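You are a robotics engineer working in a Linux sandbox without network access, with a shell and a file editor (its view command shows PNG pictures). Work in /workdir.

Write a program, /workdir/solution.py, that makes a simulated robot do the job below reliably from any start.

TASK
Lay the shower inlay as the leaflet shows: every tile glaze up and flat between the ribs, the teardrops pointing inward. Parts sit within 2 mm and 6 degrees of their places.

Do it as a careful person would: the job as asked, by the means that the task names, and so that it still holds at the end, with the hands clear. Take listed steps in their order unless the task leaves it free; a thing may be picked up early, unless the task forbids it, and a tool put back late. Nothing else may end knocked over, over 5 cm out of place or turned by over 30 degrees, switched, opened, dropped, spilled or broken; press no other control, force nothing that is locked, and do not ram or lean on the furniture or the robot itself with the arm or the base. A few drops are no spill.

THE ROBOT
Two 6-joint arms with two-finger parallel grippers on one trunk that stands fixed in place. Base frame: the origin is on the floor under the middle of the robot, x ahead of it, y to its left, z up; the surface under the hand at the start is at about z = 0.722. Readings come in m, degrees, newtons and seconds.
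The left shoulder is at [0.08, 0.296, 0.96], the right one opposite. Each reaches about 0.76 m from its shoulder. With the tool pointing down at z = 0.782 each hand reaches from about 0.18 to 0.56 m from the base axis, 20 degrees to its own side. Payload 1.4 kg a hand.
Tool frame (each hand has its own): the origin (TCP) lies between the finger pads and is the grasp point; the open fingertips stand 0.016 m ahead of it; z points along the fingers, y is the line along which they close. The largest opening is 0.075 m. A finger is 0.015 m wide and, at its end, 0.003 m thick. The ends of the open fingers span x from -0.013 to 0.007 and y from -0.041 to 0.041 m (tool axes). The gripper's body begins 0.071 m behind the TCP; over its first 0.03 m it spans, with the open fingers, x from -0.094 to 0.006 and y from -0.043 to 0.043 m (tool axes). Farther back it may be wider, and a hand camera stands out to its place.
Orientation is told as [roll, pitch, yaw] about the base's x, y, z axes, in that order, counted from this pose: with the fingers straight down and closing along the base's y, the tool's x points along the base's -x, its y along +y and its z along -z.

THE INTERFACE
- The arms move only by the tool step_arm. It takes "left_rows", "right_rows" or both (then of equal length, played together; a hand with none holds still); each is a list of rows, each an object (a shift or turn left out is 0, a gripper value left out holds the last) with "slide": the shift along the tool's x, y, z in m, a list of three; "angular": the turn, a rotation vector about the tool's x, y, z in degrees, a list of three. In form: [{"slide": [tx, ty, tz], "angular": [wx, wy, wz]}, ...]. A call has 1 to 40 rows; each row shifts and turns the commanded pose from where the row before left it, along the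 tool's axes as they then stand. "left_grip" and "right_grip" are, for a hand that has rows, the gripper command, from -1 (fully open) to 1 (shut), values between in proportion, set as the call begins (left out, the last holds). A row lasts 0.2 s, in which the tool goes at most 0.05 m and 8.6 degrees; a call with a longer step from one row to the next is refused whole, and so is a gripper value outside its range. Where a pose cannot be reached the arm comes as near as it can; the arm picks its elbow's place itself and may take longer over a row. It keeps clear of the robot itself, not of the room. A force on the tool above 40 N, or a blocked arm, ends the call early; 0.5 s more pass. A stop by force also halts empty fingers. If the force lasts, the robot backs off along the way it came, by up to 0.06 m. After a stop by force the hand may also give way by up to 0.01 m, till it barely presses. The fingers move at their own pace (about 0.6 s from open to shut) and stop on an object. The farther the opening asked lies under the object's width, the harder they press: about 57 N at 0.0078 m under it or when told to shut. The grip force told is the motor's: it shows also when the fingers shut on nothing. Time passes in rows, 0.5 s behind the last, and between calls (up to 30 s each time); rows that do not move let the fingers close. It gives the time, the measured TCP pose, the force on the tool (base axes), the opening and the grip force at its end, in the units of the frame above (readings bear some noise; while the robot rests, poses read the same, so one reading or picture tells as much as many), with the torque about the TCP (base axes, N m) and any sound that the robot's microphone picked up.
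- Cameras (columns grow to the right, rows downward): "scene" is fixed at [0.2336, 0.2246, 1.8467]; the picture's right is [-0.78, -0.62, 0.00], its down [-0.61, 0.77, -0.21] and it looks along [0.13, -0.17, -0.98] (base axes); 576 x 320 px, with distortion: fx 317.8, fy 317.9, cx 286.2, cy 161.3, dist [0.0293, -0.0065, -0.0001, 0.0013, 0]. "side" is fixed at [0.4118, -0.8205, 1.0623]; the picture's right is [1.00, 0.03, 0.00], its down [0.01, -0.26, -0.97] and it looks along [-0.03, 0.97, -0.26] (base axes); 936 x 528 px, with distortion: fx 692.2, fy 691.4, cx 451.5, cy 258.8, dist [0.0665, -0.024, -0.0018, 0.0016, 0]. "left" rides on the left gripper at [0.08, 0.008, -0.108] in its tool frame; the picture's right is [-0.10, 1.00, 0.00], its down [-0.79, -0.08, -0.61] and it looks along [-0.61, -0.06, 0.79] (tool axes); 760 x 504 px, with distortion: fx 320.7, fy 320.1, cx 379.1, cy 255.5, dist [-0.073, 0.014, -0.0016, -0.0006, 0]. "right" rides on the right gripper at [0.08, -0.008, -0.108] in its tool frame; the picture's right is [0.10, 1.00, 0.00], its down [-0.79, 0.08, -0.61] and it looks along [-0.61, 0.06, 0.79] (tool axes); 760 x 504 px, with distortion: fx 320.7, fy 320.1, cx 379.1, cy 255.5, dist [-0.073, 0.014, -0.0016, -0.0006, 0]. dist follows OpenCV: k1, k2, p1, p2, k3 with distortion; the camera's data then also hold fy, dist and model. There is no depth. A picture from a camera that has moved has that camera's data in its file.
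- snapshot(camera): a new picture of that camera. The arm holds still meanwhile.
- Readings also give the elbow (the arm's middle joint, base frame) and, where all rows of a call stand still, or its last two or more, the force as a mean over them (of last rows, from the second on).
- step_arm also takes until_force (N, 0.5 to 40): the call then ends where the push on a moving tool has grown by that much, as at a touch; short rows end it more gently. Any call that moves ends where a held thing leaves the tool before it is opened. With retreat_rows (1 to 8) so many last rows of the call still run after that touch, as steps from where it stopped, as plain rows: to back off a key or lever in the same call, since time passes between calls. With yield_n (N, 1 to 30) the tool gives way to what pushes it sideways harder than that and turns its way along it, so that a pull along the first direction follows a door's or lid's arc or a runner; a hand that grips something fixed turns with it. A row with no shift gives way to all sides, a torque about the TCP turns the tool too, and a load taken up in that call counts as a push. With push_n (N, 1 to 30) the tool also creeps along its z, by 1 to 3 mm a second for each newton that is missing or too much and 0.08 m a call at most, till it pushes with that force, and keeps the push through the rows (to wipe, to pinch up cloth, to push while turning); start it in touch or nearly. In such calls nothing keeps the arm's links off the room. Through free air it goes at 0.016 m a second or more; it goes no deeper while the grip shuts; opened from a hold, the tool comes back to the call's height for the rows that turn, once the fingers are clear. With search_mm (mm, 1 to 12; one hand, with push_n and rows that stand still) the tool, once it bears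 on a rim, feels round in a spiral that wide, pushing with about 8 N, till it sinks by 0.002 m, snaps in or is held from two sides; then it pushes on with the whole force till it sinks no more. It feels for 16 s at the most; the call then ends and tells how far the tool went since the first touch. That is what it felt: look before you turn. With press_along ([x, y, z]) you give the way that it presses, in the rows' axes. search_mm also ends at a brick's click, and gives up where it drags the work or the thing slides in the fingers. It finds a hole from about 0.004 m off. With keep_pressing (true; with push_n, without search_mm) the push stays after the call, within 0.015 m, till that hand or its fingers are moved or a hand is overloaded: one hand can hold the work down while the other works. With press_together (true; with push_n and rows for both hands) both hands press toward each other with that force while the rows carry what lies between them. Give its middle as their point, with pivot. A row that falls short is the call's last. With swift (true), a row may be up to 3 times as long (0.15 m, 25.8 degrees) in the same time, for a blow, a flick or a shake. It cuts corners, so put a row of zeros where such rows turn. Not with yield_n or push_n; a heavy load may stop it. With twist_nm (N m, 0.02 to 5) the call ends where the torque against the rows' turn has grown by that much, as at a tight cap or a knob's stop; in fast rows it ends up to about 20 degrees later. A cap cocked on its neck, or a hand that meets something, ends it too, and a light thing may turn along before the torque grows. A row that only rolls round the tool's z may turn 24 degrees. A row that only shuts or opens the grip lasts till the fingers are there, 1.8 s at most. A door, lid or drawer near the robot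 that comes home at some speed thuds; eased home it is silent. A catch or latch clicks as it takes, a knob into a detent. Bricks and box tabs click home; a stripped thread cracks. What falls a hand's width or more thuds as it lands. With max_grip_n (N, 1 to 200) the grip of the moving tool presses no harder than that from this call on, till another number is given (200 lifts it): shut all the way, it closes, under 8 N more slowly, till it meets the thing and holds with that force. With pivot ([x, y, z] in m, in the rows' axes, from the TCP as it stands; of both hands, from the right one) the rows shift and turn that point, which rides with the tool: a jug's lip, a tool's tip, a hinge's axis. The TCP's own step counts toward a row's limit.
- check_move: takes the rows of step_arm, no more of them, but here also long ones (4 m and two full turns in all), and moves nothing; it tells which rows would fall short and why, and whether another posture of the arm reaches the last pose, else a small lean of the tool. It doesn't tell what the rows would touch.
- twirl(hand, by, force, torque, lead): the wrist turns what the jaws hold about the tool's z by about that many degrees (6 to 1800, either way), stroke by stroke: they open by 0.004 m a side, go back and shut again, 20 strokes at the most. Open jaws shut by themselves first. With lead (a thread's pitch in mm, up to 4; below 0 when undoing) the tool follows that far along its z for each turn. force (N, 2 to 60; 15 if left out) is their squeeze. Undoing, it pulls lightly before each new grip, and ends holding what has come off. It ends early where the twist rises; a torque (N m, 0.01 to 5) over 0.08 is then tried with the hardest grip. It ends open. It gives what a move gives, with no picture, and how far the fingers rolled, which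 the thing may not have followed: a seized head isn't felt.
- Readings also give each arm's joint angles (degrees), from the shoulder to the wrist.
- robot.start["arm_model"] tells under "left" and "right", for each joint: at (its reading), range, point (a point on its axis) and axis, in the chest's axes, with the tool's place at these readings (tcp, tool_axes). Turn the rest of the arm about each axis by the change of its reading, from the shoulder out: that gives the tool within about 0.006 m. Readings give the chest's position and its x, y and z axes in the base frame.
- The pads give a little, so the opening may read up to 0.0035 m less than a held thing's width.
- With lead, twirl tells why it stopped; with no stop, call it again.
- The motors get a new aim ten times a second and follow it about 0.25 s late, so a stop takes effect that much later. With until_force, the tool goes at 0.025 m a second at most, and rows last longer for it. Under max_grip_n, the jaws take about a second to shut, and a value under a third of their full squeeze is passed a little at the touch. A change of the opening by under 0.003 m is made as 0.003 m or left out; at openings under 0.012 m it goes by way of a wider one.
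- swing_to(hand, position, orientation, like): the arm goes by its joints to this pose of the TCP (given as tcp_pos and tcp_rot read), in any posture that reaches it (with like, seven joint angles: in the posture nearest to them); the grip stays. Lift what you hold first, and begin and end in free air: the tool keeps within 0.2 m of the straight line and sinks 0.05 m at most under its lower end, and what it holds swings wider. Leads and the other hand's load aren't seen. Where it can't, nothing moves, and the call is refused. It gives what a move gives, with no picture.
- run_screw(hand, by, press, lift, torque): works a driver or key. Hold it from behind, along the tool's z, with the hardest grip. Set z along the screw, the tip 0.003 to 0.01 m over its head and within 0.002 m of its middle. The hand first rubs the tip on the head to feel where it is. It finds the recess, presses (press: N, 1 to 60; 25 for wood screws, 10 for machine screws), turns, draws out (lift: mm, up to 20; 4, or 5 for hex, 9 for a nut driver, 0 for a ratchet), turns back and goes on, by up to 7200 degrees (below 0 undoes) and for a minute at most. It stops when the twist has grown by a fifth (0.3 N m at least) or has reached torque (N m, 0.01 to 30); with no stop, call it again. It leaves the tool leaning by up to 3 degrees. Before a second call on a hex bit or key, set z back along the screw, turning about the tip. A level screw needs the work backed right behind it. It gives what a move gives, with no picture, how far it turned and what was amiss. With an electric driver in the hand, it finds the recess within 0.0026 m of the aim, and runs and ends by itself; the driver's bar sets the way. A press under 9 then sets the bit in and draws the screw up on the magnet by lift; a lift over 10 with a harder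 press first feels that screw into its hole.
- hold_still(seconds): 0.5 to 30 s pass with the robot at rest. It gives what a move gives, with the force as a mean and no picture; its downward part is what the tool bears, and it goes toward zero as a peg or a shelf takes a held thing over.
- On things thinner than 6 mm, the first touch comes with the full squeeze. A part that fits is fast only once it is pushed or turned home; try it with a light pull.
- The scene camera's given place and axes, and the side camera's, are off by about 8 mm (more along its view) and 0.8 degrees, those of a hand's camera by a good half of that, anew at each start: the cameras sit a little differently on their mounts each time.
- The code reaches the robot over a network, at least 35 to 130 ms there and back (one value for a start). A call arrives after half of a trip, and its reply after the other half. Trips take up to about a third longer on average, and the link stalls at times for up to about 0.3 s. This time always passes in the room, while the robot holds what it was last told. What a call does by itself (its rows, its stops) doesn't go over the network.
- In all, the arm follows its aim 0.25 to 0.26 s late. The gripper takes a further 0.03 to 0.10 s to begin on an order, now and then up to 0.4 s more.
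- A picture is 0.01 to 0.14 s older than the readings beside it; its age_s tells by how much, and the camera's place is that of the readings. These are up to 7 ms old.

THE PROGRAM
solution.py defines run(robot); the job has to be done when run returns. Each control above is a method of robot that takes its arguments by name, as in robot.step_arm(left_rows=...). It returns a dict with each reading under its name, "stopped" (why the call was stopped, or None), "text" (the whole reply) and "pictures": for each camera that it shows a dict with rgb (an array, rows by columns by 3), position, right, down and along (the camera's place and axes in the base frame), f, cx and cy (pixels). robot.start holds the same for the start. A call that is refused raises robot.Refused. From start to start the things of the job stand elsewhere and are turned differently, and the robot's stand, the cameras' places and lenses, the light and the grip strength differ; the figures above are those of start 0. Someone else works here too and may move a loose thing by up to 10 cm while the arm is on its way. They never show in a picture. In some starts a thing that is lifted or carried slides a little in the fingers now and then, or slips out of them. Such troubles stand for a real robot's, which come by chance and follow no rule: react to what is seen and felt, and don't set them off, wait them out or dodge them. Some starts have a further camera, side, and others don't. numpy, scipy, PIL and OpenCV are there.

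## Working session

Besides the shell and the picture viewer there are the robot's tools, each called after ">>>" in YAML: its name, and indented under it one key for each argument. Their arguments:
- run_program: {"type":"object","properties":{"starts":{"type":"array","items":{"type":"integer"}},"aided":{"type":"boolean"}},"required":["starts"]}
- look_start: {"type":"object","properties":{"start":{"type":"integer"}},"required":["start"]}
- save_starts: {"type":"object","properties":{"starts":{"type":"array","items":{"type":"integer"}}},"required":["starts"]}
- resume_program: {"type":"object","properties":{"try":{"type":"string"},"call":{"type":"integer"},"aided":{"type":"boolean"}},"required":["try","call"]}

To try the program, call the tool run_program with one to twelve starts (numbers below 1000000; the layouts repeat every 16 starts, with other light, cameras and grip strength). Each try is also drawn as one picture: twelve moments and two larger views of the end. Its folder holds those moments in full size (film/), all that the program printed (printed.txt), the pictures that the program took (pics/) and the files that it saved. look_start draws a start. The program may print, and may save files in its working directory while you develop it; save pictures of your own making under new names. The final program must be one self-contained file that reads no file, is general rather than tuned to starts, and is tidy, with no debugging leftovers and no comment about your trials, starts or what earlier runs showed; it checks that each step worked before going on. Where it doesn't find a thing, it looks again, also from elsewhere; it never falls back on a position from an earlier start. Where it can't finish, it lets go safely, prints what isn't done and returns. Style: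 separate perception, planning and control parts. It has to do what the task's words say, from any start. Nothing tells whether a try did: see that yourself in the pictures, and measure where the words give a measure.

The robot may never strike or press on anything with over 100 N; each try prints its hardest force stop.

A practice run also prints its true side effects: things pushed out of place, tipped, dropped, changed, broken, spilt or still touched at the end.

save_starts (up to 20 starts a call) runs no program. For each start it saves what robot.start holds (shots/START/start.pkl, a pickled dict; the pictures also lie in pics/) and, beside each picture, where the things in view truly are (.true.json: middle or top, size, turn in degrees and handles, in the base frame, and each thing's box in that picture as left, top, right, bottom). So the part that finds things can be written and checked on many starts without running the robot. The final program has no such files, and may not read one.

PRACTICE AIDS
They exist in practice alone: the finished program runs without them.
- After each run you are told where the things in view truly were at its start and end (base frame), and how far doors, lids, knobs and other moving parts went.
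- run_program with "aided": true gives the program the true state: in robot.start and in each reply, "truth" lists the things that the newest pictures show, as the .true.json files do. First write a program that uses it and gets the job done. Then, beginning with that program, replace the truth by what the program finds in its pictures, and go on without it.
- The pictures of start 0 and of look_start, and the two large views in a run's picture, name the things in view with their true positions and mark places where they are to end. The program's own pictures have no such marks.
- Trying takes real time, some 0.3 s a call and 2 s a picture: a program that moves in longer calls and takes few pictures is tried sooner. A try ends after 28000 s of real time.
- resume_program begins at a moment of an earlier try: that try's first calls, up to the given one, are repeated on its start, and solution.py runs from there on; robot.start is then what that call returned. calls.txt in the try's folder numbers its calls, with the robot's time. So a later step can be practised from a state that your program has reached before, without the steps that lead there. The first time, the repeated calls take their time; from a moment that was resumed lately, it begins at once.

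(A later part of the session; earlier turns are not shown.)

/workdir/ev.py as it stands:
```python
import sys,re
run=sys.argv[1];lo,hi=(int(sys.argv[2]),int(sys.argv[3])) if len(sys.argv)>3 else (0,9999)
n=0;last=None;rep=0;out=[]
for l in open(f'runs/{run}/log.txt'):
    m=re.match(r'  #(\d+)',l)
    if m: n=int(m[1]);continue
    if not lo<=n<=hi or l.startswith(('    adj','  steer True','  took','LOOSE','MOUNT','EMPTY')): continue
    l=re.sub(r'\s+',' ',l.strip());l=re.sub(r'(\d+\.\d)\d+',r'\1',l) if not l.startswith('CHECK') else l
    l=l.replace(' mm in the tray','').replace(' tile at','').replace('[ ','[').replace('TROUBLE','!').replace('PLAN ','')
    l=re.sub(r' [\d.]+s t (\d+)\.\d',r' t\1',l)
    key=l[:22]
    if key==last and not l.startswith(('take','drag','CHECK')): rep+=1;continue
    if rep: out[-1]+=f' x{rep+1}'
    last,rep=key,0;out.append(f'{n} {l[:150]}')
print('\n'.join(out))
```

>>> run_program:
  starts: [30,31,39,38,33,37,40,43,45,46,47,49]
  aided: true

```text
start 30: the program ran to its end; ended at 282 s after 141 calls; force stops 0; side effects: none; picture: runs/021_start30/film.png
truly, at the start (base frame, m): teardrop tile middle [0.373, -0.23, 0.727], turned 175.0 degrees; white octagon tile middle [0.593, -0.136, 0.727], turned -73.0 degrees; white octagon tile middle [0.491, 0.322, 0.727], turned -90.0 degrees; teardrop tile middle [0.385, 0.208, 0.727], turned 161.0 degrees; white octagon tile middle [0.357, -0.141, 0.727], turned -95.0 degrees; red octagon tile middle [0.61, -0.223, 0.727], turned 94.0 degrees; red octagon tile middle [0.37, 0.336, 0.727], turned -107.0 degrees; white octagon tile middle [0.458, -0.127, 0.727], turned -19.0 degrees; teardrop tile middle [0.59, 0.215, 0.727], turned 168.0 degrees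; white octagon tile middle [0.473, 0.237, 0.727], turned -114.0 degrees; white octagon tile middle [0.564, 0.317, 0.727], turned -86.0 degrees; teardrop tile middle [0.507, -0.258, 0.727], turned -121.0 degrees; black dot tile middle [0.437, -0.272, 0.727], turned -121.0 degrees; yellow dot tile middle [0.486, 0.459, 0.727], turned 130.0 degrees; black dot tile middle [0.485, -0.348, 0.727], turned -121.0 degrees; black dot tile middle [0.579, 0.438, 0.727], turned -113.0 degrees
truly, at the end (base frame, m): teardrop tile middle [0.373, -0.23, 0.727], turned 175.0 degrees; white octagon tile middle [0.593, -0.136, 0.727], turned -73.0 degrees; white octagon tile middle [0.491, 0.322, 0.727], turned -90.0 degrees; teardrop tile middle [0.385, 0.208, 0.727], turned 161.0 degrees; white octagon tile middle [0.357, -0.141, 0.727], turned -95.0 degrees; red octagon tile middle [0.61, -0.223, 0.727], turned 94.0 degrees; red octagon tile middle [0.37, 0.336, 0.727], turned -107.0 degrees; white octagon tile middle [0.458, -0.127, 0.727], turned -19.0 degrees; teardrop tile middle [0.59, 0.215, 0.727], turned 168.0 degrees; white octagon tile middle [0.473, 0.237, 0.727], turned -114.0 degrees; white octagon tile middle [0.564, 0.317, 0.727], turned -86.0 degrees; teardrop tile middle [0.507, -0.258, 0.727], turned -121.0 degrees; black dot tile middle [0.437, -0.272, 0.727], turned -121.0 degrees; yellow dot tile middle [0.486, 0.459, 0.727], turned 130.0 degrees; black dot tile middle [0.485, -0.348, 0.727], turned -121.0 degrees; black dot tile middle [0.579, 0.438, 0.727], turned -113.0 degrees

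start 31: the program ran to its end; ended at 902 s after 349 calls; force stops 0; side effects: none; picture: runs/021_start31/film.png
truly, at the start (base frame, m): teardrop tile middle [0.413, -0.258, 0.727], turned 180.0 degrees; white octagon tile middle [0.578, -0.155, 0.727], turned -91.0 degrees; white octagon tile middle [0.479, 0.32, 0.727], turned -174.0 degrees; teardrop tile middle [0.399, 0.208, 0.727], turned 98.0 degrees; white octagon tile middle [0.388, -0.151, 0.727], turned 17.0 degrees; red octagon tile middle [0.64, -0.246, 0.727], turned -169.0 degrees; red octagon tile middle [0.403, 0.301, 0.727], turned -92.0 degrees; white octagon tile middle [0.475, -0.138, 0.727], turned -72.0 degrees; teardrop tile middle [0.696, 0.11, 0.727], turned -144.0 degrees; white octagon tile middle [0.583, 0.217, 0.727], turned -122.0 degrees; white octagon tile middle [0.589, 0.323, 0.727], turned -97.0 degrees; teardrop tile middle [0.498, -0.246, 0.727], turned -103.0 degrees; black dot tile middle [0.521, -0.342, 0.727], turned -87.0 degrees; yellow dot tile middle [0.381, 0.364, 0.727], turned 104.0 degrees; black dot tile middle [0.395, -0.37, 0.727], turned -83.0 degrees; black dot tile middle [0.545, 0.407, 0.727], turned -23.0 degrees
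truly, at the end (base frame, m): teardrop tile middle [0.413, -0.258, 0.727], turned 180.0 degrees; white octagon tile middle [0.578, -0.155, 0.727], turned -91.0 degrees; white octagon tile middle [0.479, 0.32, 0.727], turned -174.0 degrees; teardrop tile middle [0.399, 0.208, 0.727], turned 98.0 degrees; white octagon tile middle [0.388, -0.151, 0.727], turned 17.0 degrees; red octagon tile middle [0.64, -0.246, 0.727], turned -169.0 degrees; red octagon tile middle [0.403, 0.301, 0.727], turned -92.0 degrees; white octagon tile middle [0.475, -0.138, 0.727], turned -72.0 degrees; teardrop tile middle [0.696, 0.11, 0.727], turned -144.0 degrees; white octagon tile middle [0.583, 0.217, 0.727], turned -122.0 degrees; white octagon tile middle [0.589, 0.323, 0.727], turned -97.0 degrees; teardrop tile middle [0.498, -0.246, 0.727], turned -103.0 degrees; black dot tile middle [0.521, -0.342, 0.727], turned -87.0 degrees; yellow dot tile middle [0.381, 0.364, 0.727], turned 104.0 degrees; black dot tile middle [0.395, -0.37, 0.727], turned -83.0 degrees; black dot tile middle [0.545, 0.407, 0.727], turned -23.0 degrees

start 39: the program ran to its end; ended at 357 s after 158 calls; force stops 0; side effects: none; picture: runs/021_start39/film.png
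truly, at the start (base frame, m): teardrop tile middle [0.35, -0.211, 0.727], turned -162.0 degrees; white octagon tile middle [0.538, -0.085, 0.727], turned 134.0 degrees; white octagon tile middle [0.449, 0.388, 0.727], turned 45.0 degrees; teardrop tile middle [0.341, 0.274, 0.727], turned 105.0 degrees; white octagon tile middle [0.35, -0.092, 0.727], turned -66.0 degrees; red octagon tile middle [0.636, -0.138, 0.727], turned -126.0 degrees; red octagon tile middle [0.324, 0.392, 0.727], turned -78.0 degrees; white octagon tile middle [0.443, -0.081, 0.727], turned -79.0 degrees; teardrop tile middle [0.535, 0.267, 0.727], turned -116.0 degrees; white octagon tile middle [0.441, 0.282, 0.727], turned -82.0 degrees; white octagon tile middle [0.56, 0.392, 0.727], turned 30.0 degrees; teardrop tile middle [0.458, -0.199, 0.727], turned -93.0 degrees; black dot tile middle [0.551, -0.302, 0.727], turned -83.0 degrees; yellow dot tile middle [0.522, 0.496, 0.727], turned -57.0 degrees; black dot tile middle [0.399, -0.289, 0.727], turned -102.0 degrees; black dot tile middle [0.455, 0.487, 0.727], turned -115.0 degrees
truly, at the end (base frame, m): teardrop tile middle [0.35, -0.211, 0.727], turned -162.0 degrees; white octagon tile middle [0.538, -0.085, 0.727], turned 134.0 degrees; white octagon tile middle [0.449, 0.388, 0.727], turned 45.0 degrees; teardrop tile middle [0.341, 0.274, 0.727], turned 105.0 degrees; white octagon tile middle [0.35, -0.092, 0.727], turned -66.0 degrees; red octagon tile middle [0.636, -0.138, 0.727], turned -126.0 degrees; red octagon tile middle [0.324, 0.392, 0.727], turned -78.0 degrees; white octagon tile middle [0.443, -0.081, 0.727], turned -79.0 degrees; teardrop tile middle [0.535, 0.267, 0.727], turned -116.0 degrees;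 white octagon tile middle [0.441, 0.282, 0.727], turned -82.0 degrees; white octagon tile middle [0.56, 0.392, 0.727], turned 30.0 degrees; teardrop tile middle [0.458, -0.199, 0.727], turned -93.0 degrees; black dot tile middle [0.551, -0.302, 0.727], turned -83.0 degrees; yellow dot tile middle [0.522, 0.496, 0.727], turned -57.0 degrees; black dot tile middle [0.399, -0.289, 0.727], turned -102.0 degrees; black dot tile middle [0.455, 0.487, 0.727], turned -115.0 degrees

start 38: the program ran to its end; ended at 271 s after 138 calls; force stops 0; side effects: none; picture: runs/021_start38/film.png
truly, at the start (base frame, m): teardrop tile middle [0.413, -0.135, 0.727], turned 167.0 degrees; white octagon tile middle [0.621, -0.064, 0.727], turned -86.0 degrees; white octagon tile middle [0.501, 0.435, 0.727], turned -98.0 degrees; teardrop tile middle [0.397, 0.332, 0.727], turned -53.0 degrees; white octagon tile middle [0.395, -0.043, 0.727], turned -100.0 degrees; red octagon tile middle [0.569, -0.155, 0.727], turned -100.0 degrees; red octagon tile middle [0.396, 0.417, 0.727], turned -79.0 degrees; white octagon tile middle [0.518, -0.062, 0.727], turned -106.0 degrees; teardrop tile middle [0.581, 0.345, 0.727], turned -172.0 degrees; white octagon tile middle [0.498, 0.307, 0.727], turned -94.0 degrees; white octagon tile middle [0.669, 0.38, 0.727], turned -80.0 degrees; teardrop tile middle [0.491, -0.165, 0.727], turned -96.0 degrees; black dot tile middle [0.512, -0.226, 0.727], turned -79.0 degrees; yellow dot tile middle [0.416, 0.481, 0.727], turned -89.0 degrees; black dot tile middle [0.371, -0.232, 0.727], turned -120.0 degrees; black dot tile middle [0.585, 0.531, 0.727], turned -81.0 degrees
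truly, at the end (base frame, m): teardrop tile middle [0.413, -0.135, 0.727], turned 167.0 degrees; white octagon tile middle [0.621, -0.064, 0.727], turned -86.0 degrees; white octagon tile middle [0.501, 0.435, 0.727], turned -98.0 degrees; teardrop tile middle [0.397, 0.332, 0.727], turned -53.0 degrees; white octagon tile middle [0.395, -0.043, 0.727], turned -100.0 degrees; red octagon tile middle [0.569, -0.155, 0.727], turned -100.0 degrees; red octagon tile middle [0.396, 0.417, 0.727], turned -79.0 degrees; white octagon tile middle [0.518, -0.062, 0.727], turned -106.0 degrees; teardrop tile middle [0.581, 0.345, 0.727], turned -172.0 degrees; white octagon tile middle [0.498, 0.307, 0.727], turned -94.0 degrees; white octagon tile middle [0.669, 0.38, 0.727], turned -80.0 degrees; teardrop tile middle [0.491, -0.165, 0.727], turned -96.0 degrees; black dot tile middle [0.512, -0.226, 0.727], turned -79.0 degrees; yellow dot tile middle [0.416, 0.481, 0.727], turned -89.0 degrees; black dot tile middle [0.371, -0.232, 0.727], turned -120.0 degrees; black dot tile middle [0.585, 0.531, 0.727], turned -81.0 degrees

start 33: the program ran to its end; ended at 325 s after 182 calls; force stops 0; side effects: none; picture: runs/021_start33/film.png
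truly, at the start (base frame, m): teardrop tile middle [0.414, -0.259, 0.727], turned 109.0 degrees; white octagon tile middle [0.609, -0.152, 0.727], turned -60.0 degrees; white octagon tile middle [0.501, 0.331, 0.727], turned -73.0 degrees; teardrop tile middle [0.405, 0.226, 0.727], turned -140.0 degrees; white octagon tile middle [0.402, -0.158, 0.727], turned -93.0 degrees; red octagon tile middle [0.597, -0.256, 0.727], turned -101.0 degrees; red octagon tile middle [0.39, 0.34, 0.727], turned -101.0 degrees; white octagon tile middle [0.508, -0.146, 0.727], turned -93.0 degrees; teardrop tile middle [0.586, 0.239, 0.727], turned -176.0 degrees; white octagon tile middle [0.505, 0.253, 0.727], turned -93.0 degrees; white octagon tile middle [0.587, 0.323, 0.727], turned -110.0 degrees; teardrop tile middle [0.496, -0.229, 0.727], turned -95.0 degrees; black dot tile middle [0.488, -0.35, 0.727], turned -67.0 degrees; yellow dot tile middle [0.524, 0.421, 0.727], turned -96.0 degrees; black dot tile middle [0.366, -0.339, 0.727], turned 157.0 degrees; black dot tile middle [0.568, 0.395, 0.727], turned -124.0 degrees
truly, at the end (base frame, m): teardrop tile middle [0.414, -0.259, 0.727], turned 109.0 degrees; white octagon tile middle [0.609, -0.152, 0.727], turned -60.0 degrees; white octagon tile middle [0.501, 0.331, 0.727], turned -73.0 degrees; teardrop tile middle [0.405, 0.226, 0.727], turned -140.0 degrees; white octagon tile middle [0.402, -0.158, 0.727], turned -93.0 degrees; red octagon tile middle [0.597, -0.256, 0.727], turned -101.0 degrees; red octagon tile middle [0.39, 0.34, 0.727], turned -101.0 degrees; white octagon tile middle [0.508, -0.146, 0.727], turned -93.0 degrees; teardrop tile middle [0.586, 0.239, 0.727], turned -176.0 degrees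; white octagon tile middle [0.505, 0.253, 0.727], turned -93.0 degrees; white octagon tile middle [0.587, 0.323, 0.727], turned -110.0 degrees; teardrop tile middle [0.496, -0.229, 0.727], turned -95.0 degrees; black dot tile middle [0.488, -0.35, 0.727], turned -67.0 degrees; yellow dot tile middle [0.524, 0.421, 0.727], turned -96.0 degrees; black dot tile middle [0.366, -0.339, 0.727], turned 157.0 degrees; black dot tile middle [0.568, 0.395, 0.727], turned -124.0 degrees

start 37: the program ran to its end; ended at 249 s after 116 calls; force stops 0; side effects: none; picture: runs/021_start37/film.png
truly, at the start (base frame, m): teardrop tile middle [0.331, -0.307, 0.727], turned -155.0 degrees; white octagon tile middle [0.559, -0.183, 0.727], turned -100.0 degrees; white octagon tile middle [0.434, 0.263, 0.727], turned -83.0 degrees; teardrop tile middle [0.343, 0.17, 0.727], turned 107.0 degrees; white octagon tile middle [0.317, -0.178, 0.727], turned -87.0 degrees; red octagon tile middle [0.552, -0.31, 0.727], turned -111.0 degrees; red octagon tile middle [0.331, 0.272, 0.727], turned -78.0 degrees; white octagon tile middle [0.474, -0.187, 0.727], turned -68.0 degrees; teardrop tile middle [0.532, 0.183, 0.727], turned 169.0 degrees; white octagon tile middle [0.425, 0.185, 0.727], turned -101.0 degrees; white octagon tile middle [0.552, 0.268, 0.727], turned -95.0 degrees; teardrop tile middle [0.438, -0.275, 0.727], turned -76.0 degrees; black dot tile middle [0.44, -0.347, 0.727], turned -62.0 degrees; yellow dot tile middle [0.443, 0.374, 0.727], turned 150.0 degrees; black dot tile middle [0.411, -0.394, 0.727], turned -99.0 degrees; black dot tile middle [0.495, 0.37, 0.727], turned -27.0 degrees
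truly, at the end (base frame, m): teardrop tile middle [0.331, -0.307, 0.727], turned -155.0 degrees; white octagon tile middle [0.559, -0.183, 0.727], turned -100.0 degrees; white octagon tile middle [0.434, 0.263, 0.727], turned -83.0 degrees; teardrop tile middle [0.343, 0.17, 0.727], turned 107.0 degrees; white octagon tile middle [0.317, -0.178, 0.727], turned -87.0 degrees; red octagon tile middle [0.552, -0.31, 0.727], turned -111.0 degrees; red octagon tile middle [0.331, 0.272, 0.727], turned -78.0 degrees; white octagon tile middle [0.474, -0.187, 0.727], turned -68.0 degrees; teardrop tile middle [0.532, 0.183, 0.727], turned 169.0 degrees; white octagon tile middle [0.425, 0.185, 0.727], turned -101.0 degrees; white octagon tile middle [0.552, 0.268, 0.727], turned -95.0 degrees; teardrop tile middle [0.438, -0.275, 0.727], turned -76.0 degrees; black dot tile middle [0.44, -0.347, 0.727], turned -62.0 degrees; yellow dot tile middle [0.443, 0.374, 0.727], turned 150.0 degrees; black dot tile middle [0.411, -0.394, 0.727], turned -99.0 degrees; black dot tile middle [0.495, 0.37, 0.727], turned -27.0 degrees

start 40: the program ran to its end; ended at 303 s after 149 calls; force stops 0; side effects: none; picture: runs/021_start40/film.png
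truly, at the start (base frame, m): teardrop tile middle [0.412, -0.213, 0.727], turned 6.0 degrees; white octagon tile middle [0.613, -0.099, 0.727], turned -92.0 degrees; white octagon tile middle [0.496, 0.368, 0.727], turned -78.0 degrees; teardrop tile middle [0.367, 0.28, 0.727], turned 102.0 degrees; white octagon tile middle [0.369, -0.09, 0.727], turned -81.0 degrees; red octagon tile middle [0.58, -0.184, 0.727], turned -80.0 degrees; red octagon tile middle [0.359, 0.386, 0.727], turned -100.0 degrees; white octagon tile middle [0.475, -0.076, 0.727], turned -86.0 degrees; teardrop tile middle [0.578, 0.268, 0.727], turned -152.0 degrees; white octagon tile middle [0.472, 0.281, 0.727], turned -98.0 degrees; white octagon tile middle [0.582, 0.377, 0.727], turned -121.0 degrees; teardrop tile middle [0.5, -0.194, 0.727], turned -96.0 degrees; black dot tile middle [0.531, -0.27, 0.727], turned 170.0 degrees; yellow dot tile middle [0.54, 0.497, 0.727], turned -104.0 degrees; black dot tile middle [0.35, -0.19, 0.727], turned -56.0 degrees; black dot tile middle [0.452, 0.459, 0.727], turned -131.0 degrees
truly, at the end (base frame, m): teardrop tile middle [0.412, -0.213, 0.727], turned 6.0 degrees; white octagon tile middle [0.613, -0.099, 0.727], turned -92.0 degrees; white octagon tile middle [0.496, 0.368, 0.727], turned -78.0 degrees; teardrop tile middle [0.367, 0.28, 0.727], turned 102.0 degrees; white octagon tile middle [0.369, -0.09, 0.727], turned -81.0 degrees; red octagon tile middle [0.58, -0.184, 0.727], turned -80.0 degrees; red octagon tile middle [0.359, 0.386, 0.727], turned -100.0 degrees; white octagon tile middle [0.475, -0.076, 0.727], turned -86.0 degrees; teardrop tile middle [0.578, 0.268, 0.727], turned -152.0 degrees; white octagon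 tile middle [0.472, 0.281, 0.727], turned -98.0 degrees; white octagon tile middle [0.582, 0.377, 0.727], turned -121.0 degrees; teardrop tile middle [0.5, -0.194, 0.727], turned -96.0 degrees; black dot tile middle [0.531, -0.27, 0.727], turned 170.0 degrees; yellow dot tile middle [0.54, 0.497, 0.727], turned -104.0 degrees; black dot tile middle [0.35, -0.19, 0.727], turned -56.0 degrees; black dot tile middle [0.452, 0.459, 0.727], turned -131.0 degrees

start 43: the program ran to its end; ended at 294 s after 125 calls; force stops 0; side effects: none; picture: runs/021_start43/film.png
truly, at the start (base frame, m): teardrop tile middle [0.377, -0.33, 0.727], turned 156.0 degrees; white octagon tile middle [0.586, -0.246, 0.727], turned -134.0 degrees; white octagon tile middle [0.51, 0.223, 0.727], turned -85.0 degrees; teardrop tile middle [0.359, 0.12, 0.727], turned 87.0 degrees; white octagon tile middle [0.416, -0.228, 0.727], turned 162.0 degrees; red octagon tile middle [0.582, -0.33, 0.727], turned -90.0 degrees; red octagon tile middle [0.41, 0.219, 0.727], turned -97.0 degrees; white octagon tile middle [0.499, -0.231, 0.727], turned -74.0 degrees; teardrop tile middle [0.583, 0.136, 0.727], turned 167.0 degrees; white octagon tile middle [0.438, 0.115, 0.727], turned -99.0 degrees; white octagon tile middle [0.672, 0.125, 0.727], turned -126.0 degrees; teardrop tile middle [0.507, -0.356, 0.727], turned -82.0 degrees; black dot tile middle [0.447, -0.329, 0.727], turned -81.0 degrees; yellow dot tile middle [0.573, 0.206, 0.727], turned 128.0 degrees; black dot tile middle [0.375, -0.392, 0.727], turned -88.0 degrees; black dot tile middle [0.605, 0.298, 0.727], turned 106.0 degrees
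truly, at the end (base frame, m): teardrop tile middle [0.377, -0.33, 0.727], turned 156.0 degrees; white octagon tile middle [0.586, -0.246, 0.727], turned -134.0 degrees; white octagon tile middle [0.51, 0.223, 0.727], turned -85.0 degrees; teardrop tile middle [0.359, 0.12, 0.727], turned 87.0 degrees; white octagon tile middle [0.416, -0.228, 0.727], turned 162.0 degrees; red octagon tile middle [0.582, -0.33, 0.727], turned -90.0 degrees; red octagon tile middle [0.41, 0.219, 0.727], turned -97.0 degrees; white octagon tile middle [0.499, -0.231, 0.727], turned -74.0 degrees; teardrop tile middle [0.583, 0.136, 0.727], turned 167.0 degrees; white octagon tile middle [0.438, 0.115, 0.727], turned -99.0 degrees; white octagon tile middle [0.672, 0.125, 0.727], turned -126.0 degrees; teardrop tile middle [0.507, -0.356, 0.727], turned -82.0 degrees; black dot tile middle [0.447, -0.329, 0.727], turned -81.0 degrees; yellow dot tile middle [0.573, 0.206, 0.727], turned 128.0 degrees; black dot tile middle [0.375, -0.392, 0.727], turned -88.0 degrees; black dot tile middle [0.605, 0.298, 0.727], turned 106.0 degrees

start 45: the program ran to its end; ended at 520 s after 273 calls; force stops 0; side effects: none; picture: runs/021_start45/film.png
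truly, at the start (base frame, m): teardrop tile middle [0.403, -0.315, 0.727], turned -166.0 degrees; white octagon tile middle [0.604, -0.211, 0.727], turned -85.0 degrees; white octagon tile middle [0.492, 0.261, 0.727], turned -92.0 degrees; teardrop tile middle [0.38, 0.166, 0.727], turned -79.0 degrees; white octagon tile middle [0.364, -0.175, 0.727], turned -87.0 degrees; red octagon tile middle [0.59, -0.326, 0.727], turned -88.0 degrees; red octagon tile middle [0.366, 0.292, 0.727], turned -172.0 degrees; white octagon tile middle [0.513, -0.218, 0.727], turned -71.0 degrees; teardrop tile middle [0.597, 0.156, 0.727], turned 171.0 degrees; white octagon tile middle [0.513, 0.16, 0.727], turned -85.0 degrees; white octagon tile middle [0.583, 0.265, 0.727], turned -132.0 degrees; teardrop tile middle [0.506, -0.305, 0.727], turned -151.0 degrees; black dot tile middle [0.47, -0.38, 0.727], turned -96.0 degrees; yellow dot tile middle [0.427, 0.299, 0.727], turned -64.0 degrees; black dot tile middle [0.365, -0.409, 0.727], turned -175.0 degrees; black dot tile middle [0.48, 0.364, 0.727], turned -133.0 degrees
truly, at the end (base frame, m): teardrop tile middle [0.403, -0.315, 0.727], turned -166.0 degrees; white octagon tile middle [0.604, -0.211, 0.727], turned -85.0 degrees; white octagon tile middle [0.492, 0.261, 0.727], turned -92.0 degrees; teardrop tile middle [0.38, 0.166, 0.727], turned -79.0 degrees; white octagon tile middle [0.364, -0.175, 0.727], turned -87.0 degrees; red octagon tile middle [0.59, -0.326, 0.727], turned -88.0 degrees; red octagon tile middle [0.366, 0.292, 0.727], turned -172.0 degrees; white octagon tile middle [0.513, -0.218, 0.727], turned -71.0 degrees; teardrop tile middle [0.597, 0.156, 0.727], turned 171.0 degrees;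 white octagon tile middle [0.513, 0.16, 0.727], turned -85.0 degrees; white octagon tile middle [0.583, 0.265, 0.727], turned -132.0 degrees; teardrop tile middle [0.506, -0.305, 0.727], turned -151.0 degrees; black dot tile middle [0.47, -0.38, 0.727], turned -96.0 degrees; yellow dot tile middle [0.427, 0.299, 0.727], turned -64.0 degrees; black dot tile middle [0.365, -0.409, 0.727], turned -175.0 degrees; black dot tile middle [0.48, 0.364, 0.727], turned -133.0 degrees

start 46: the program ran to its end; ended at 251 s after 123 calls; force stops 0; side effects: none; picture: runs/021_start46/film.png
truly, at the start (base frame, m): teardrop tile middle [0.373, -0.23, 0.727], turned 175.0 degrees; white octagon tile middle [0.593, -0.136, 0.727], turned -73.0 degrees; white octagon tile middle [0.491, 0.322, 0.727], turned -90.0 degrees; teardrop tile middle [0.385, 0.208, 0.727], turned 161.0 degrees; white octagon tile middle [0.357, -0.141, 0.727], turned -95.0 degrees; red octagon tile middle [0.61, -0.223, 0.727], turned 94.0 degrees; red octagon tile middle [0.37, 0.336, 0.727], turned -107.0 degrees; white octagon tile middle [0.458, -0.127, 0.727], turned -19.0 degrees; teardrop tile middle [0.59, 0.215, 0.727], turned 168.0 degrees; white octagon tile middle [0.473, 0.237, 0.727], turned -114.0 degrees; white octagon tile middle [0.564, 0.317, 0.727], turned -86.0 degrees; teardrop tile middle [0.507, -0.258, 0.727], turned -121.0 degrees; black dot tile middle [0.437, -0.272, 0.727], turned -121.0 degrees; yellow dot tile middle [0.486, 0.459, 0.727], turned 130.0 degrees; black dot tile middle [0.485, -0.348, 0.727], turned -121.0 degrees; black dot tile middle [0.579, 0.438, 0.727], turned -113.0 degrees
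truly, at the end (base frame, m): teardrop tile middle [0.373, -0.23, 0.727], turned 175.0 degrees; white octagon tile middle [0.593, -0.136, 0.727], turned -73.0 degrees; white octagon tile middle [0.465, 0.306, 0.727], turned -90.0 degrees; teardrop tile middle [0.385, 0.208, 0.727], turned 161.0 degrees; white octagon tile middle [0.357, -0.141, 0.727], turned -95.0 degrees; red octagon tile middle [0.61, -0.223, 0.727], turned 94.0 degrees; red octagon tile middle [0.37, 0.336, 0.727], turned -107.0 degrees; white octagon tile middle [0.458, -0.127, 0.727], turned -19.0 degrees; teardrop tile middle [0.59, 0.215, 0.727], turned 168.0 degrees; white octagon tile middle [0.473, 0.237, 0.727], turned -114.0 degrees; white octagon tile middle [0.564, 0.317, 0.727], turned -86.0 degrees; teardrop tile middle [0.507, -0.258, 0.727], turned -121.0 degrees; black dot tile middle [0.437, -0.272, 0.727], turned -121.0 degrees; yellow dot tile middle [0.486, 0.459, 0.727], turned 130.0 degrees; black dot tile middle [0.485, -0.348, 0.727], turned -121.0 degrees; black dot tile middle [0.579, 0.438, 0.727], turned -113.0 degrees

start 47: the program ran to its end; ended at 920 s after 425 calls; force stops 0; side effects: none; picture: runs/021_start47/film.png
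truly, at the start (base frame, m): teardrop tile middle [0.413, -0.258, 0.727], turned 180.0 degrees; white octagon tile middle [0.578, -0.155, 0.727], turned -91.0 degrees; white octagon tile middle [0.479, 0.32, 0.727], turned -174.0 degrees; teardrop tile middle [0.399, 0.208, 0.727], turned 98.0 degrees; white octagon tile middle [0.388, -0.151, 0.727], turned 17.0 degrees; red octagon tile middle [0.64, -0.246, 0.727], turned -169.0 degrees; red octagon tile middle [0.403, 0.301, 0.727], turned -92.0 degrees; white octagon tile middle [0.475, -0.138, 0.727], turned -72.0 degrees; teardrop tile middle [0.696, 0.11, 0.727], turned -144.0 degrees; white octagon tile middle [0.583, 0.217, 0.727], turned -122.0 degrees; white octagon tile middle [0.589, 0.323, 0.727], turned -97.0 degrees; teardrop tile middle [0.498, -0.246, 0.727], turned -103.0 degrees; black dot tile middle [0.521, -0.342, 0.727], turned -87.0 degrees; yellow dot tile middle [0.381, 0.364, 0.727], turned 104.0 degrees; black dot tile middle [0.395, -0.37, 0.727], turned -83.0 degrees; black dot tile middle [0.545, 0.407, 0.727], turned -23.0 degrees
truly, at the end (base frame, m): teardrop tile middle [0.413, -0.258, 0.727], turned 180.0 degrees; white octagon tile middle [0.578, -0.155, 0.727], turned -91.0 degrees; white octagon tile middle [0.479, 0.32, 0.727], turned -174.0 degrees; teardrop tile middle [0.399, 0.208, 0.727], turned 98.0 degrees; white octagon tile middle [0.388, -0.151, 0.727], turned 17.0 degrees; red octagon tile middle [0.64, -0.246, 0.727], turned -169.0 degrees; red octagon tile middle [0.403, 0.301, 0.727], turned -92.0 degrees; white octagon tile middle [0.475, -0.138, 0.727], turned -72.0 degrees; teardrop tile middle [0.696, 0.11, 0.727], turned -144.0 degrees; white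 octagon tile middle [0.583, 0.217, 0.727], turned -122.0 degrees; white octagon tile middle [0.589, 0.323, 0.727], turned -97.0 degrees; teardrop tile middle [0.498, -0.246, 0.727], turned -103.0 degrees; black dot tile middle [0.521, -0.342, 0.727], turned -87.0 degrees; yellow dot tile middle [0.381, 0.364, 0.727], turned 104.0 degrees; black dot tile middle [0.395, -0.37, 0.727], turned -83.0 degrees; black dot tile middle [0.545, 0.407, 0.727], turned -23.0 degrees

start 49: the program ran to its end; ended at 271 s after 127 calls; force stops 0; side effects: none; picture: runs/021_start49/film.png
truly, at the start (base frame, m): teardrop tile middle [0.414, -0.259, 0.727], turned 109.0 degrees; white octagon tile middle [0.609, -0.152, 0.727], turned -60.0 degrees; white octagon tile middle [0.501, 0.331, 0.727], turned -73.0 degrees; teardrop tile middle [0.405, 0.226, 0.727], turned -140.0 degrees; white octagon tile middle [0.402, -0.158, 0.727], turned -93.0 degrees; red octagon tile middle [0.597, -0.256, 0.727], turned -101.0 degrees; red octagon tile middle [0.39, 0.34, 0.727], turned -101.0 degrees; white octagon tile middle [0.508, -0.146, 0.727], turned -93.0 degrees; teardrop tile middle [0.586, 0.239, 0.727], turned -176.0 degrees; white octagon tile middle [0.505, 0.253, 0.727], turned -93.0 degrees; white octagon tile middle [0.587, 0.323, 0.727], turned -110.0 degrees; teardrop tile middle [0.496, -0.229, 0.727], turned -95.0 degrees; black dot tile middle [0.488, -0.35, 0.727], turned -67.0 degrees; yellow dot tile middle [0.524, 0.421, 0.727], turned -96.0 degrees; black dot tile middle [0.366, -0.339, 0.727], turned 157.0 degrees; black dot tile middle [0.568, 0.395, 0.727], turned -124.0 degrees
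truly, at the end (base frame, m): teardrop tile middle [0.414, -0.259, 0.727], turned 109.0 degrees; white octagon tile middle [0.609, -0.152, 0.727], turned -60.0 degrees; white octagon tile middle [0.501, 0.331, 0.727], turned -73.0 degrees; teardrop tile middle [0.405, 0.226, 0.727], turned -140.0 degrees; white octagon tile middle [0.402, -0.158, 0.727], turned -93.0 degrees; red octagon tile middle [0.597, -0.256, 0.727], turned -101.0 degrees; red octagon tile middle [0.39, 0.34, 0.727], turned -101.0 degrees; white octagon tile middle [0.508, -0.146, 0.727], turned -93.0 degrees; teardrop tile middle [0.586, 0.239, 0.727], turned -176.0 degrees; white octagon tile middle [0.505, 0.253, 0.727], turned -93.0 degrees; white octagon tile middle [0.587, 0.323, 0.727], turned -110.0 degrees; teardrop tile middle [0.496, -0.229, 0.727], turned -95.0 degrees; black dot tile middle [0.488, -0.35, 0.727], turned -67.0 degrees; yellow dot tile middle [0.524, 0.421, 0.727], turned -96.0 degrees; black dot tile middle [0.366, -0.339, 0.727], turned 157.0 degrees; black dot tile middle [0.568, 0.395, 0.727], turned -124.0 degrees
```

```bash
cd /workdir && for s in 30 39 38 33 37 40 43 45 46 49; do echo "== $s"; python ev.py 021_start$s | grep -v "TRAY 0\|END" | sed 's/\[-\?0\.\? -\?0\.\? 0\.\]//; s/ 722\. \]/]/; s/grasp//' | cut -c1-125; tail -2 runs/021_start$s/log.txt | head -1; done
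```

```text
== 30
11 take green left 5.2 [701.2 272.7] [58.6 -0. 0. ]  [0. 30. -15.] [-90.5 -0.5 7.5] 27.2 [507.6 522.6] t131
21 take green left 1.0 [508.1 521.4] [0.1 -0. 0. ]   [-50.6 0. 9.5] 27.2 green (-94, 0) t186
35 CHECK green (-94, 0) 1 filled 34 2 seated +0.11/0.57 +0.58/2.16 [0.9 1. ] [0.15 0.13]
35 take green left 9.7 [663.8 19.5] [-94.5 -0. 0. ]  [-0. 20. 26.] [-76.7 0.5 8.5] 27.2 green (94, 0) t227
49 CHECK green (94, 0) 0 filled 49 1 seated +0.17/1.04 [0.99] [0.01]
EMPTY [] t 281.4
== 39
18 take green left 4.2 [673.1 343.1] [-53.4 -0. 0. ]  [-0. 35. 8.] [-74.9 0.1 8.5] 27.2 [452.5 530.7] t196
24 take green left 0.8 [453.8 531.4] [-0.1 -0. 0. ]  [-0. -5. 0.] [-51.3 0. 9.5] 27.2 green (-94, 0) t237
35 CHECK green (-94, 0) 1 filled 34 2 seated +0.12/0.39 +0.42/1.77 [0.95 0.96] [-0.23 -0. ]
35 take green left 4.1 [658.7 21.3] [-54.4 -0. 0. ]  [-0. 30. 0.] [-90.5 0. 9.5] 27.2 [452.5 530.7] t276
42 take green left 1.1 [453.0 528.7] [-0.1 -0. 0. ]  [-0. -5. 0.] [-51.3 0. 9.5] 27.2 green (94, 0) t317
53 CHECK green (94, 0) 0 filled 52 2 seated +0.05/0.31 +0.74/1.38 [0.99 1. ] [-0.26 -0.21]
EMPTY [] t 356.4
== 38
3 ! the tray is not where it was
9 take green left 6.0 [700.0 294.6] [-0.9 -0. 0. ]  [-0. 20. 0.] [-91.7 0. 9.5] 27.2 green (94, 0) t139
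23 CHECK green (94, 0) 0 filled 22 2 seated +0.14/0.91 +0.49/1.68 [0.93 1. ] [-0.07 0.09]
23 drag green right 6.6 [721.3 -146.7] [-97.7 -0. 0. ] spot [-0.7 12.0 17.7] att [102.7 0. -40. ] way [-77.9 -45. ] None t136
31 take green right 2.7 [649.8 -170.8] [-103.3 -0. 0. ]  [180. 5. -15.] [64.3 0.5 7.5] 27.2 green (-94, 0) t230
44 CHECK green (-94, 0) 1 filled 43 2 seated +0.09/0.31 +0.52/1.33 [0.99 0.99] [0.05 -0.21]
EMPTY [] t 271.3
== 33
10 take green left 4.9 [683.4 246.0] [-88.8 -0. 0. ]  [-0. -0. 26.] [-50.6 0.5 8.5] 27.2 green (-94, 0) t110
27 steer False z 3.0 err [2.8 2.9 0.9] [-0.4 -0.4 0.7 ]
27 ! the tile did not come to its place
36 CHECK green (-94, 0) 1 filled 35 2 seated +0.15/0.48 +0.61/2.05 [1. 0.99] [-0.18 0.04]
36 drag green right 12.2 [732.0 -28.1] [64.2 -0. 0. ] spot [-98.9 -2.0 17.3] att [-88.8 0. 30. ] way [-45. -77.9] None t107
42 take green right 11.7 [730.5 -30.7] [64.0 -0. 0. ]  [-0. 40. -15.] [-89.4 -0.5 7.5] 27.2 [540.8 -396.5] t232
51 take green right 6.7 [542.4 -397.4] [44.8 -0. 0. ]  [-0. 20. 0.] [-76.7 0. 9.5] 27.2 green (94, 0) t272
67 CHECK green (94, 0) 0 filled 66 2 seated +0.12/0.99 +0.22/2.09 [0.92 0.86] [-0.29 0. ]
EMPTY [] t 324.7
== 37
8 take green left 3.1 [685.1 221.6] [-60.3 -0. 0. ]  [0. 10. 15.] [-63.2 0.5 7.5] 27.2 green (-94, 0) t94
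19 CHECK green (-94, 0) 1 filled 18 2 seated +0.10/0.39 +0.46/1.73 [1. 1.] [-0.11 0.03]
19 drag green right 7.8 [744.9 -311.4] [-99.2 -0. 0. ] spot [-0.2 11.8 18.0] att [-91.0 -0. 48. ] way [-90. 0.] None t114
23 STRAY green [208.4 -285.1 -12.4] [92.3 -1.0 0.7] 1.0 loose 24
24 take green right 4.6 [653.9 -312.6 721.9] [90.8 -1.0 0.7]  [-0. 5. -21.] [-64.3 -0.9 7.1] 27.2 green (94, 0) t193
36 CHECK green (94, 0) 0 filled 35 2 seated +0.10/0.70 +0.79/1.64 [0.82 0.98] [0.23 -0.09]
EMPTY [] t 248.5
== 40
9 take green right 5.3 [688.3 -101.9] [-102.4 -0. 0. ]  [180. 35. -15.] [89.9 0.5 7.5] 27.2 [576.9 -381.0] t116
15 take green right 1.0 [578.1 -381.0] [45.2 -0. 0. ]   [-50.6 0. 9.5] 27.2 green (-94, 0) t153
24 CHECK green (-94, 0) 1 filled 24 1 seated +0.17/0.32 [0.99] [0.06]
24 drag green left 6.6 [724.5 150.0] [86.8 -0. 0. ] spot [-0.3 -12.1 17.7] att [-102.5 -0. 40. ] way [-77.9 45. ] None t94
29 STRAY green [133.1 140.9 -12.4] [86.3 -2.0 0.2] 1.0 loose 30
30 take green left 3.8 [644.6 205.4 721.9] [84.4 -2.0 0.2]  [-0. -15. -15.] [-52.7 -0.5 7.5] 23.2 green (94, 0) t224
33 TRAYMOVE [11.1 -5.3 2.8] [-0. 0.1 -0.1]
33 ! the tray is not where it was
33 TRAYMOVE [-7.2 2.5 -0.1] [0.0 -0.3 -0.0]
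33 ! the tray is not where it was
44 CHECK green (94, 0) 0 filled 43 2 seated +0.10/0.59 +0.17/1.59 [0.94 1. ] [-0.04 0.01]
EMPTY [] t 302.9
== 43
10 take green right 5.7 [683.7 -258.3] [72.1 -0. 0. ]  [-0. 10. -21.] [-63.2 -0.9 7.1] 27.2 green (94, 0) t120
12 ! the tile is not where it was
12 take green right 6.4 [683.7 -258.3] [72.1 -0. 0. ]  [-0. 20. -15.] [-76.7 -0.5 7.5] 27.2 green (94, 0) t138
13 ! the tile is not where it was
14 take green right 4.6 [646.7 -301.1] [72.0 -0. 0. ]  [180. -10. 15.] [52. -0.5 7.5] 27.2 green (94, 0) t159
24 CHECK green (94, 0) 0 filled 24 1 seated +0.25/0.96 [1.] [-0.09]
24 take green left 4.1 [716.6 280.3] [47.8 -0. 0. ]  [-0. 35. -8.] [-74.9 -0.1 8.5] 27.2 [533.2 383.7] t107
30 take green left 0.7 [533.4 385.1] [90.2 -0. 0. ]  [180. -5. 0.] [51.3 -0. 9.5] 27.2 green (-94, 0) t249
40 CHECK green (-94, 0) 1 filled 39 2 seated +0.10/0.46 +0.51/2.00 [0.99 1. ] [-0.07 0.05]
EMPTY [] t 293.6
== 45
14 take green left 5.3 [654.9 159.2] [-94.3 -0. 0. ]  [-0. 5. 26.] [-49.3 0.5 8.5] 27.2 green (-94, 0) t122
31 CHECK green (-94, 0) 1 NOT FILLED 29 3 perched +0.05/0.32 -0.51/0.95 -0.42/1.30 [0.58 0.73 0.96] [-0.35 -0.8 -0.82] [1.56 
31 drag green left 0.4 [396.0 2.8 741.1] [90.3 1.3 -0. ] spot [45. -0. 16.] att [-36.9 -0. 0. ] way [-2.9 -2.9] green (-94, 0
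37 CHECK green (-94, 0) 1 NOT FILLED 35 3 perched -0.77/0.88 -0.99/1.97 -1.12/2.76 [0.66 0.72 0.97] [-0.45 -0.46 -0.53] [4.5 
37 drag green left 0.4 [394.5 5.7 739.2 ] [90.3 2.4 0. ] spot [45. 0. 16.] att [-36.7 -0. 0. ] way [0.0 -6.4] green (-94, 0) 
43 CHECK green (-94, 0) 1 NOT FILLED 41 3 perched -0.93/1.53 -1.12/2.54 -2.09/4.11 [0.67 0.71 0.74] [-0.19 -0.23 -0.2 ] [4.5 
43 drag green left 0.4 [394.5 5.7 739.2 ] [90.3 2.4 0. ] spot [45. 0. 16.] att [-36.7 -0. 0. ] way [0.0 -6.4] green (-94, 0) 
49 CHECK green (-94, 0) 1 NOT FILLED 47 3 perched -0.91/1.78 -1.05/2.57 -2.10/4.43 [0.67 0.71 0.75] [-0.05 -0.12 -0.01] [4.5 
49 drag green left 0.4 [394.5 5.7 739.2 ] [90.3 2.4 0. ] spot [45. 0. 16.] att [-36.7 -0. 0. ] way [0.0 -6.4] green (-94, 0) 
55 CHECK green (-94, 0) 1 NOT FILLED 53 3 empty -0.67/1.79 -0.68/2.35 -1.64/4.25 [1. 0.96 1. ] [0.06 -0.01 -0.06] [4.5 0. 4.8
55 take green right 5.1 [394.5 5.7 739.2 ] [90.3 2.4 0. ]  [-0. 10. 0.] [-78.2 0. 9.5] 27.2 green (94, 0) t152
67 CHECK green (94, 0) 0 filled 67 1 seated +0.21/0.66 [1.] [-0.25]
67 drag green right 9.3 [731.2 -28.4] [95.9 -0. 0. ] spot [0.0 -11.6 18.2] att [-83.1 -0. 55. ] way [-77.9 -45. ] None t358
73 drag green right 8.4 [699.2 -39.0] [-88.8 -0. 0. ] spot [-0.6 11.7 18.0] att [111.9 -0. -48. ] way [-45. -77.9] None t400
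81 take green right 5.2 [654.5 -68.9] [84.7 -0. 0. ]  [0. 30. -15.] [-90.5 -0.5 7.5] 27.2 [498.6 -448.1] t437
87 take green right 0.8 [510.9 -449.6] [0.1 -0. 0. ]  [-0. -5. 0.] [-51.3 0. 9.5] 27.2 green (-94, 0) t477
98 CHECK green (-94, 0) 1 filled 97 2 seated +0.08/0.41 +0.70/1.52 [1. 1.] [0.14 0.06]
EMPTY [] t 519.5
== 46
10 take green left 5.1 [700.6 272.7] [58.7 -0. 0. ]  [0. 30. -15.] [-90.5 -0.5 7.5] 27.2 [507.2 432.7] t122
16 take green left 1.0 [507.0 433.7] [45.1 -0. 0. ]  [-0. -5. 0.] [-51.3 0. 9.5] 27.2 green (-94, 0) t157
27 CHECK green (-94, 0) 1 filled 26 2 seated +0.12/0.21 +0.47/1.71 [0.96 0.97] [-0.26 0.04]
27 take green left 9.6 [663.3 18.9] [85.5 -0. 0. ]  [180. 20. 26.] [76.7 -0.5 8.5] 27.2 green (94, 0) t195
40 CHECK green (94, 0) 0 filled 40 1 seated +0.25/0.65 [0.95] [0.03]
EMPTY [] t 250.5
== 49
10 take green left 4.9 [683.7 245.7] [-88.9 -0. 0. ]  [-0. -0. 26.] [-50.6 0.5 8.5] 27.2 green (-94, 0) t111
21 CHECK green (-94, 0) 1 filled 20 2 seated +0.13/0.37 +0.50/1.83 [0.93 0.99] [0. 0.03]
21 take green right 12.2 [732.0 -29.3] [64.0 -0. 0. ]  [-0. 40. -15.] [-89.4 -0.5 7.5] 27.2 [541.1 -397.1] t108
29 take green right 6.7 [543.7 -396.4] [45.0 -0. 0. ]  [-0. 20. 0.] [-76.7 0. 9.5] 27.2 green (94, 0) t218
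42 CHECK green (94, 0) 0 filled 42 1 seated +0.29/0.88 [0.95] [-0.14]
EMPTY [] t 271.1
```

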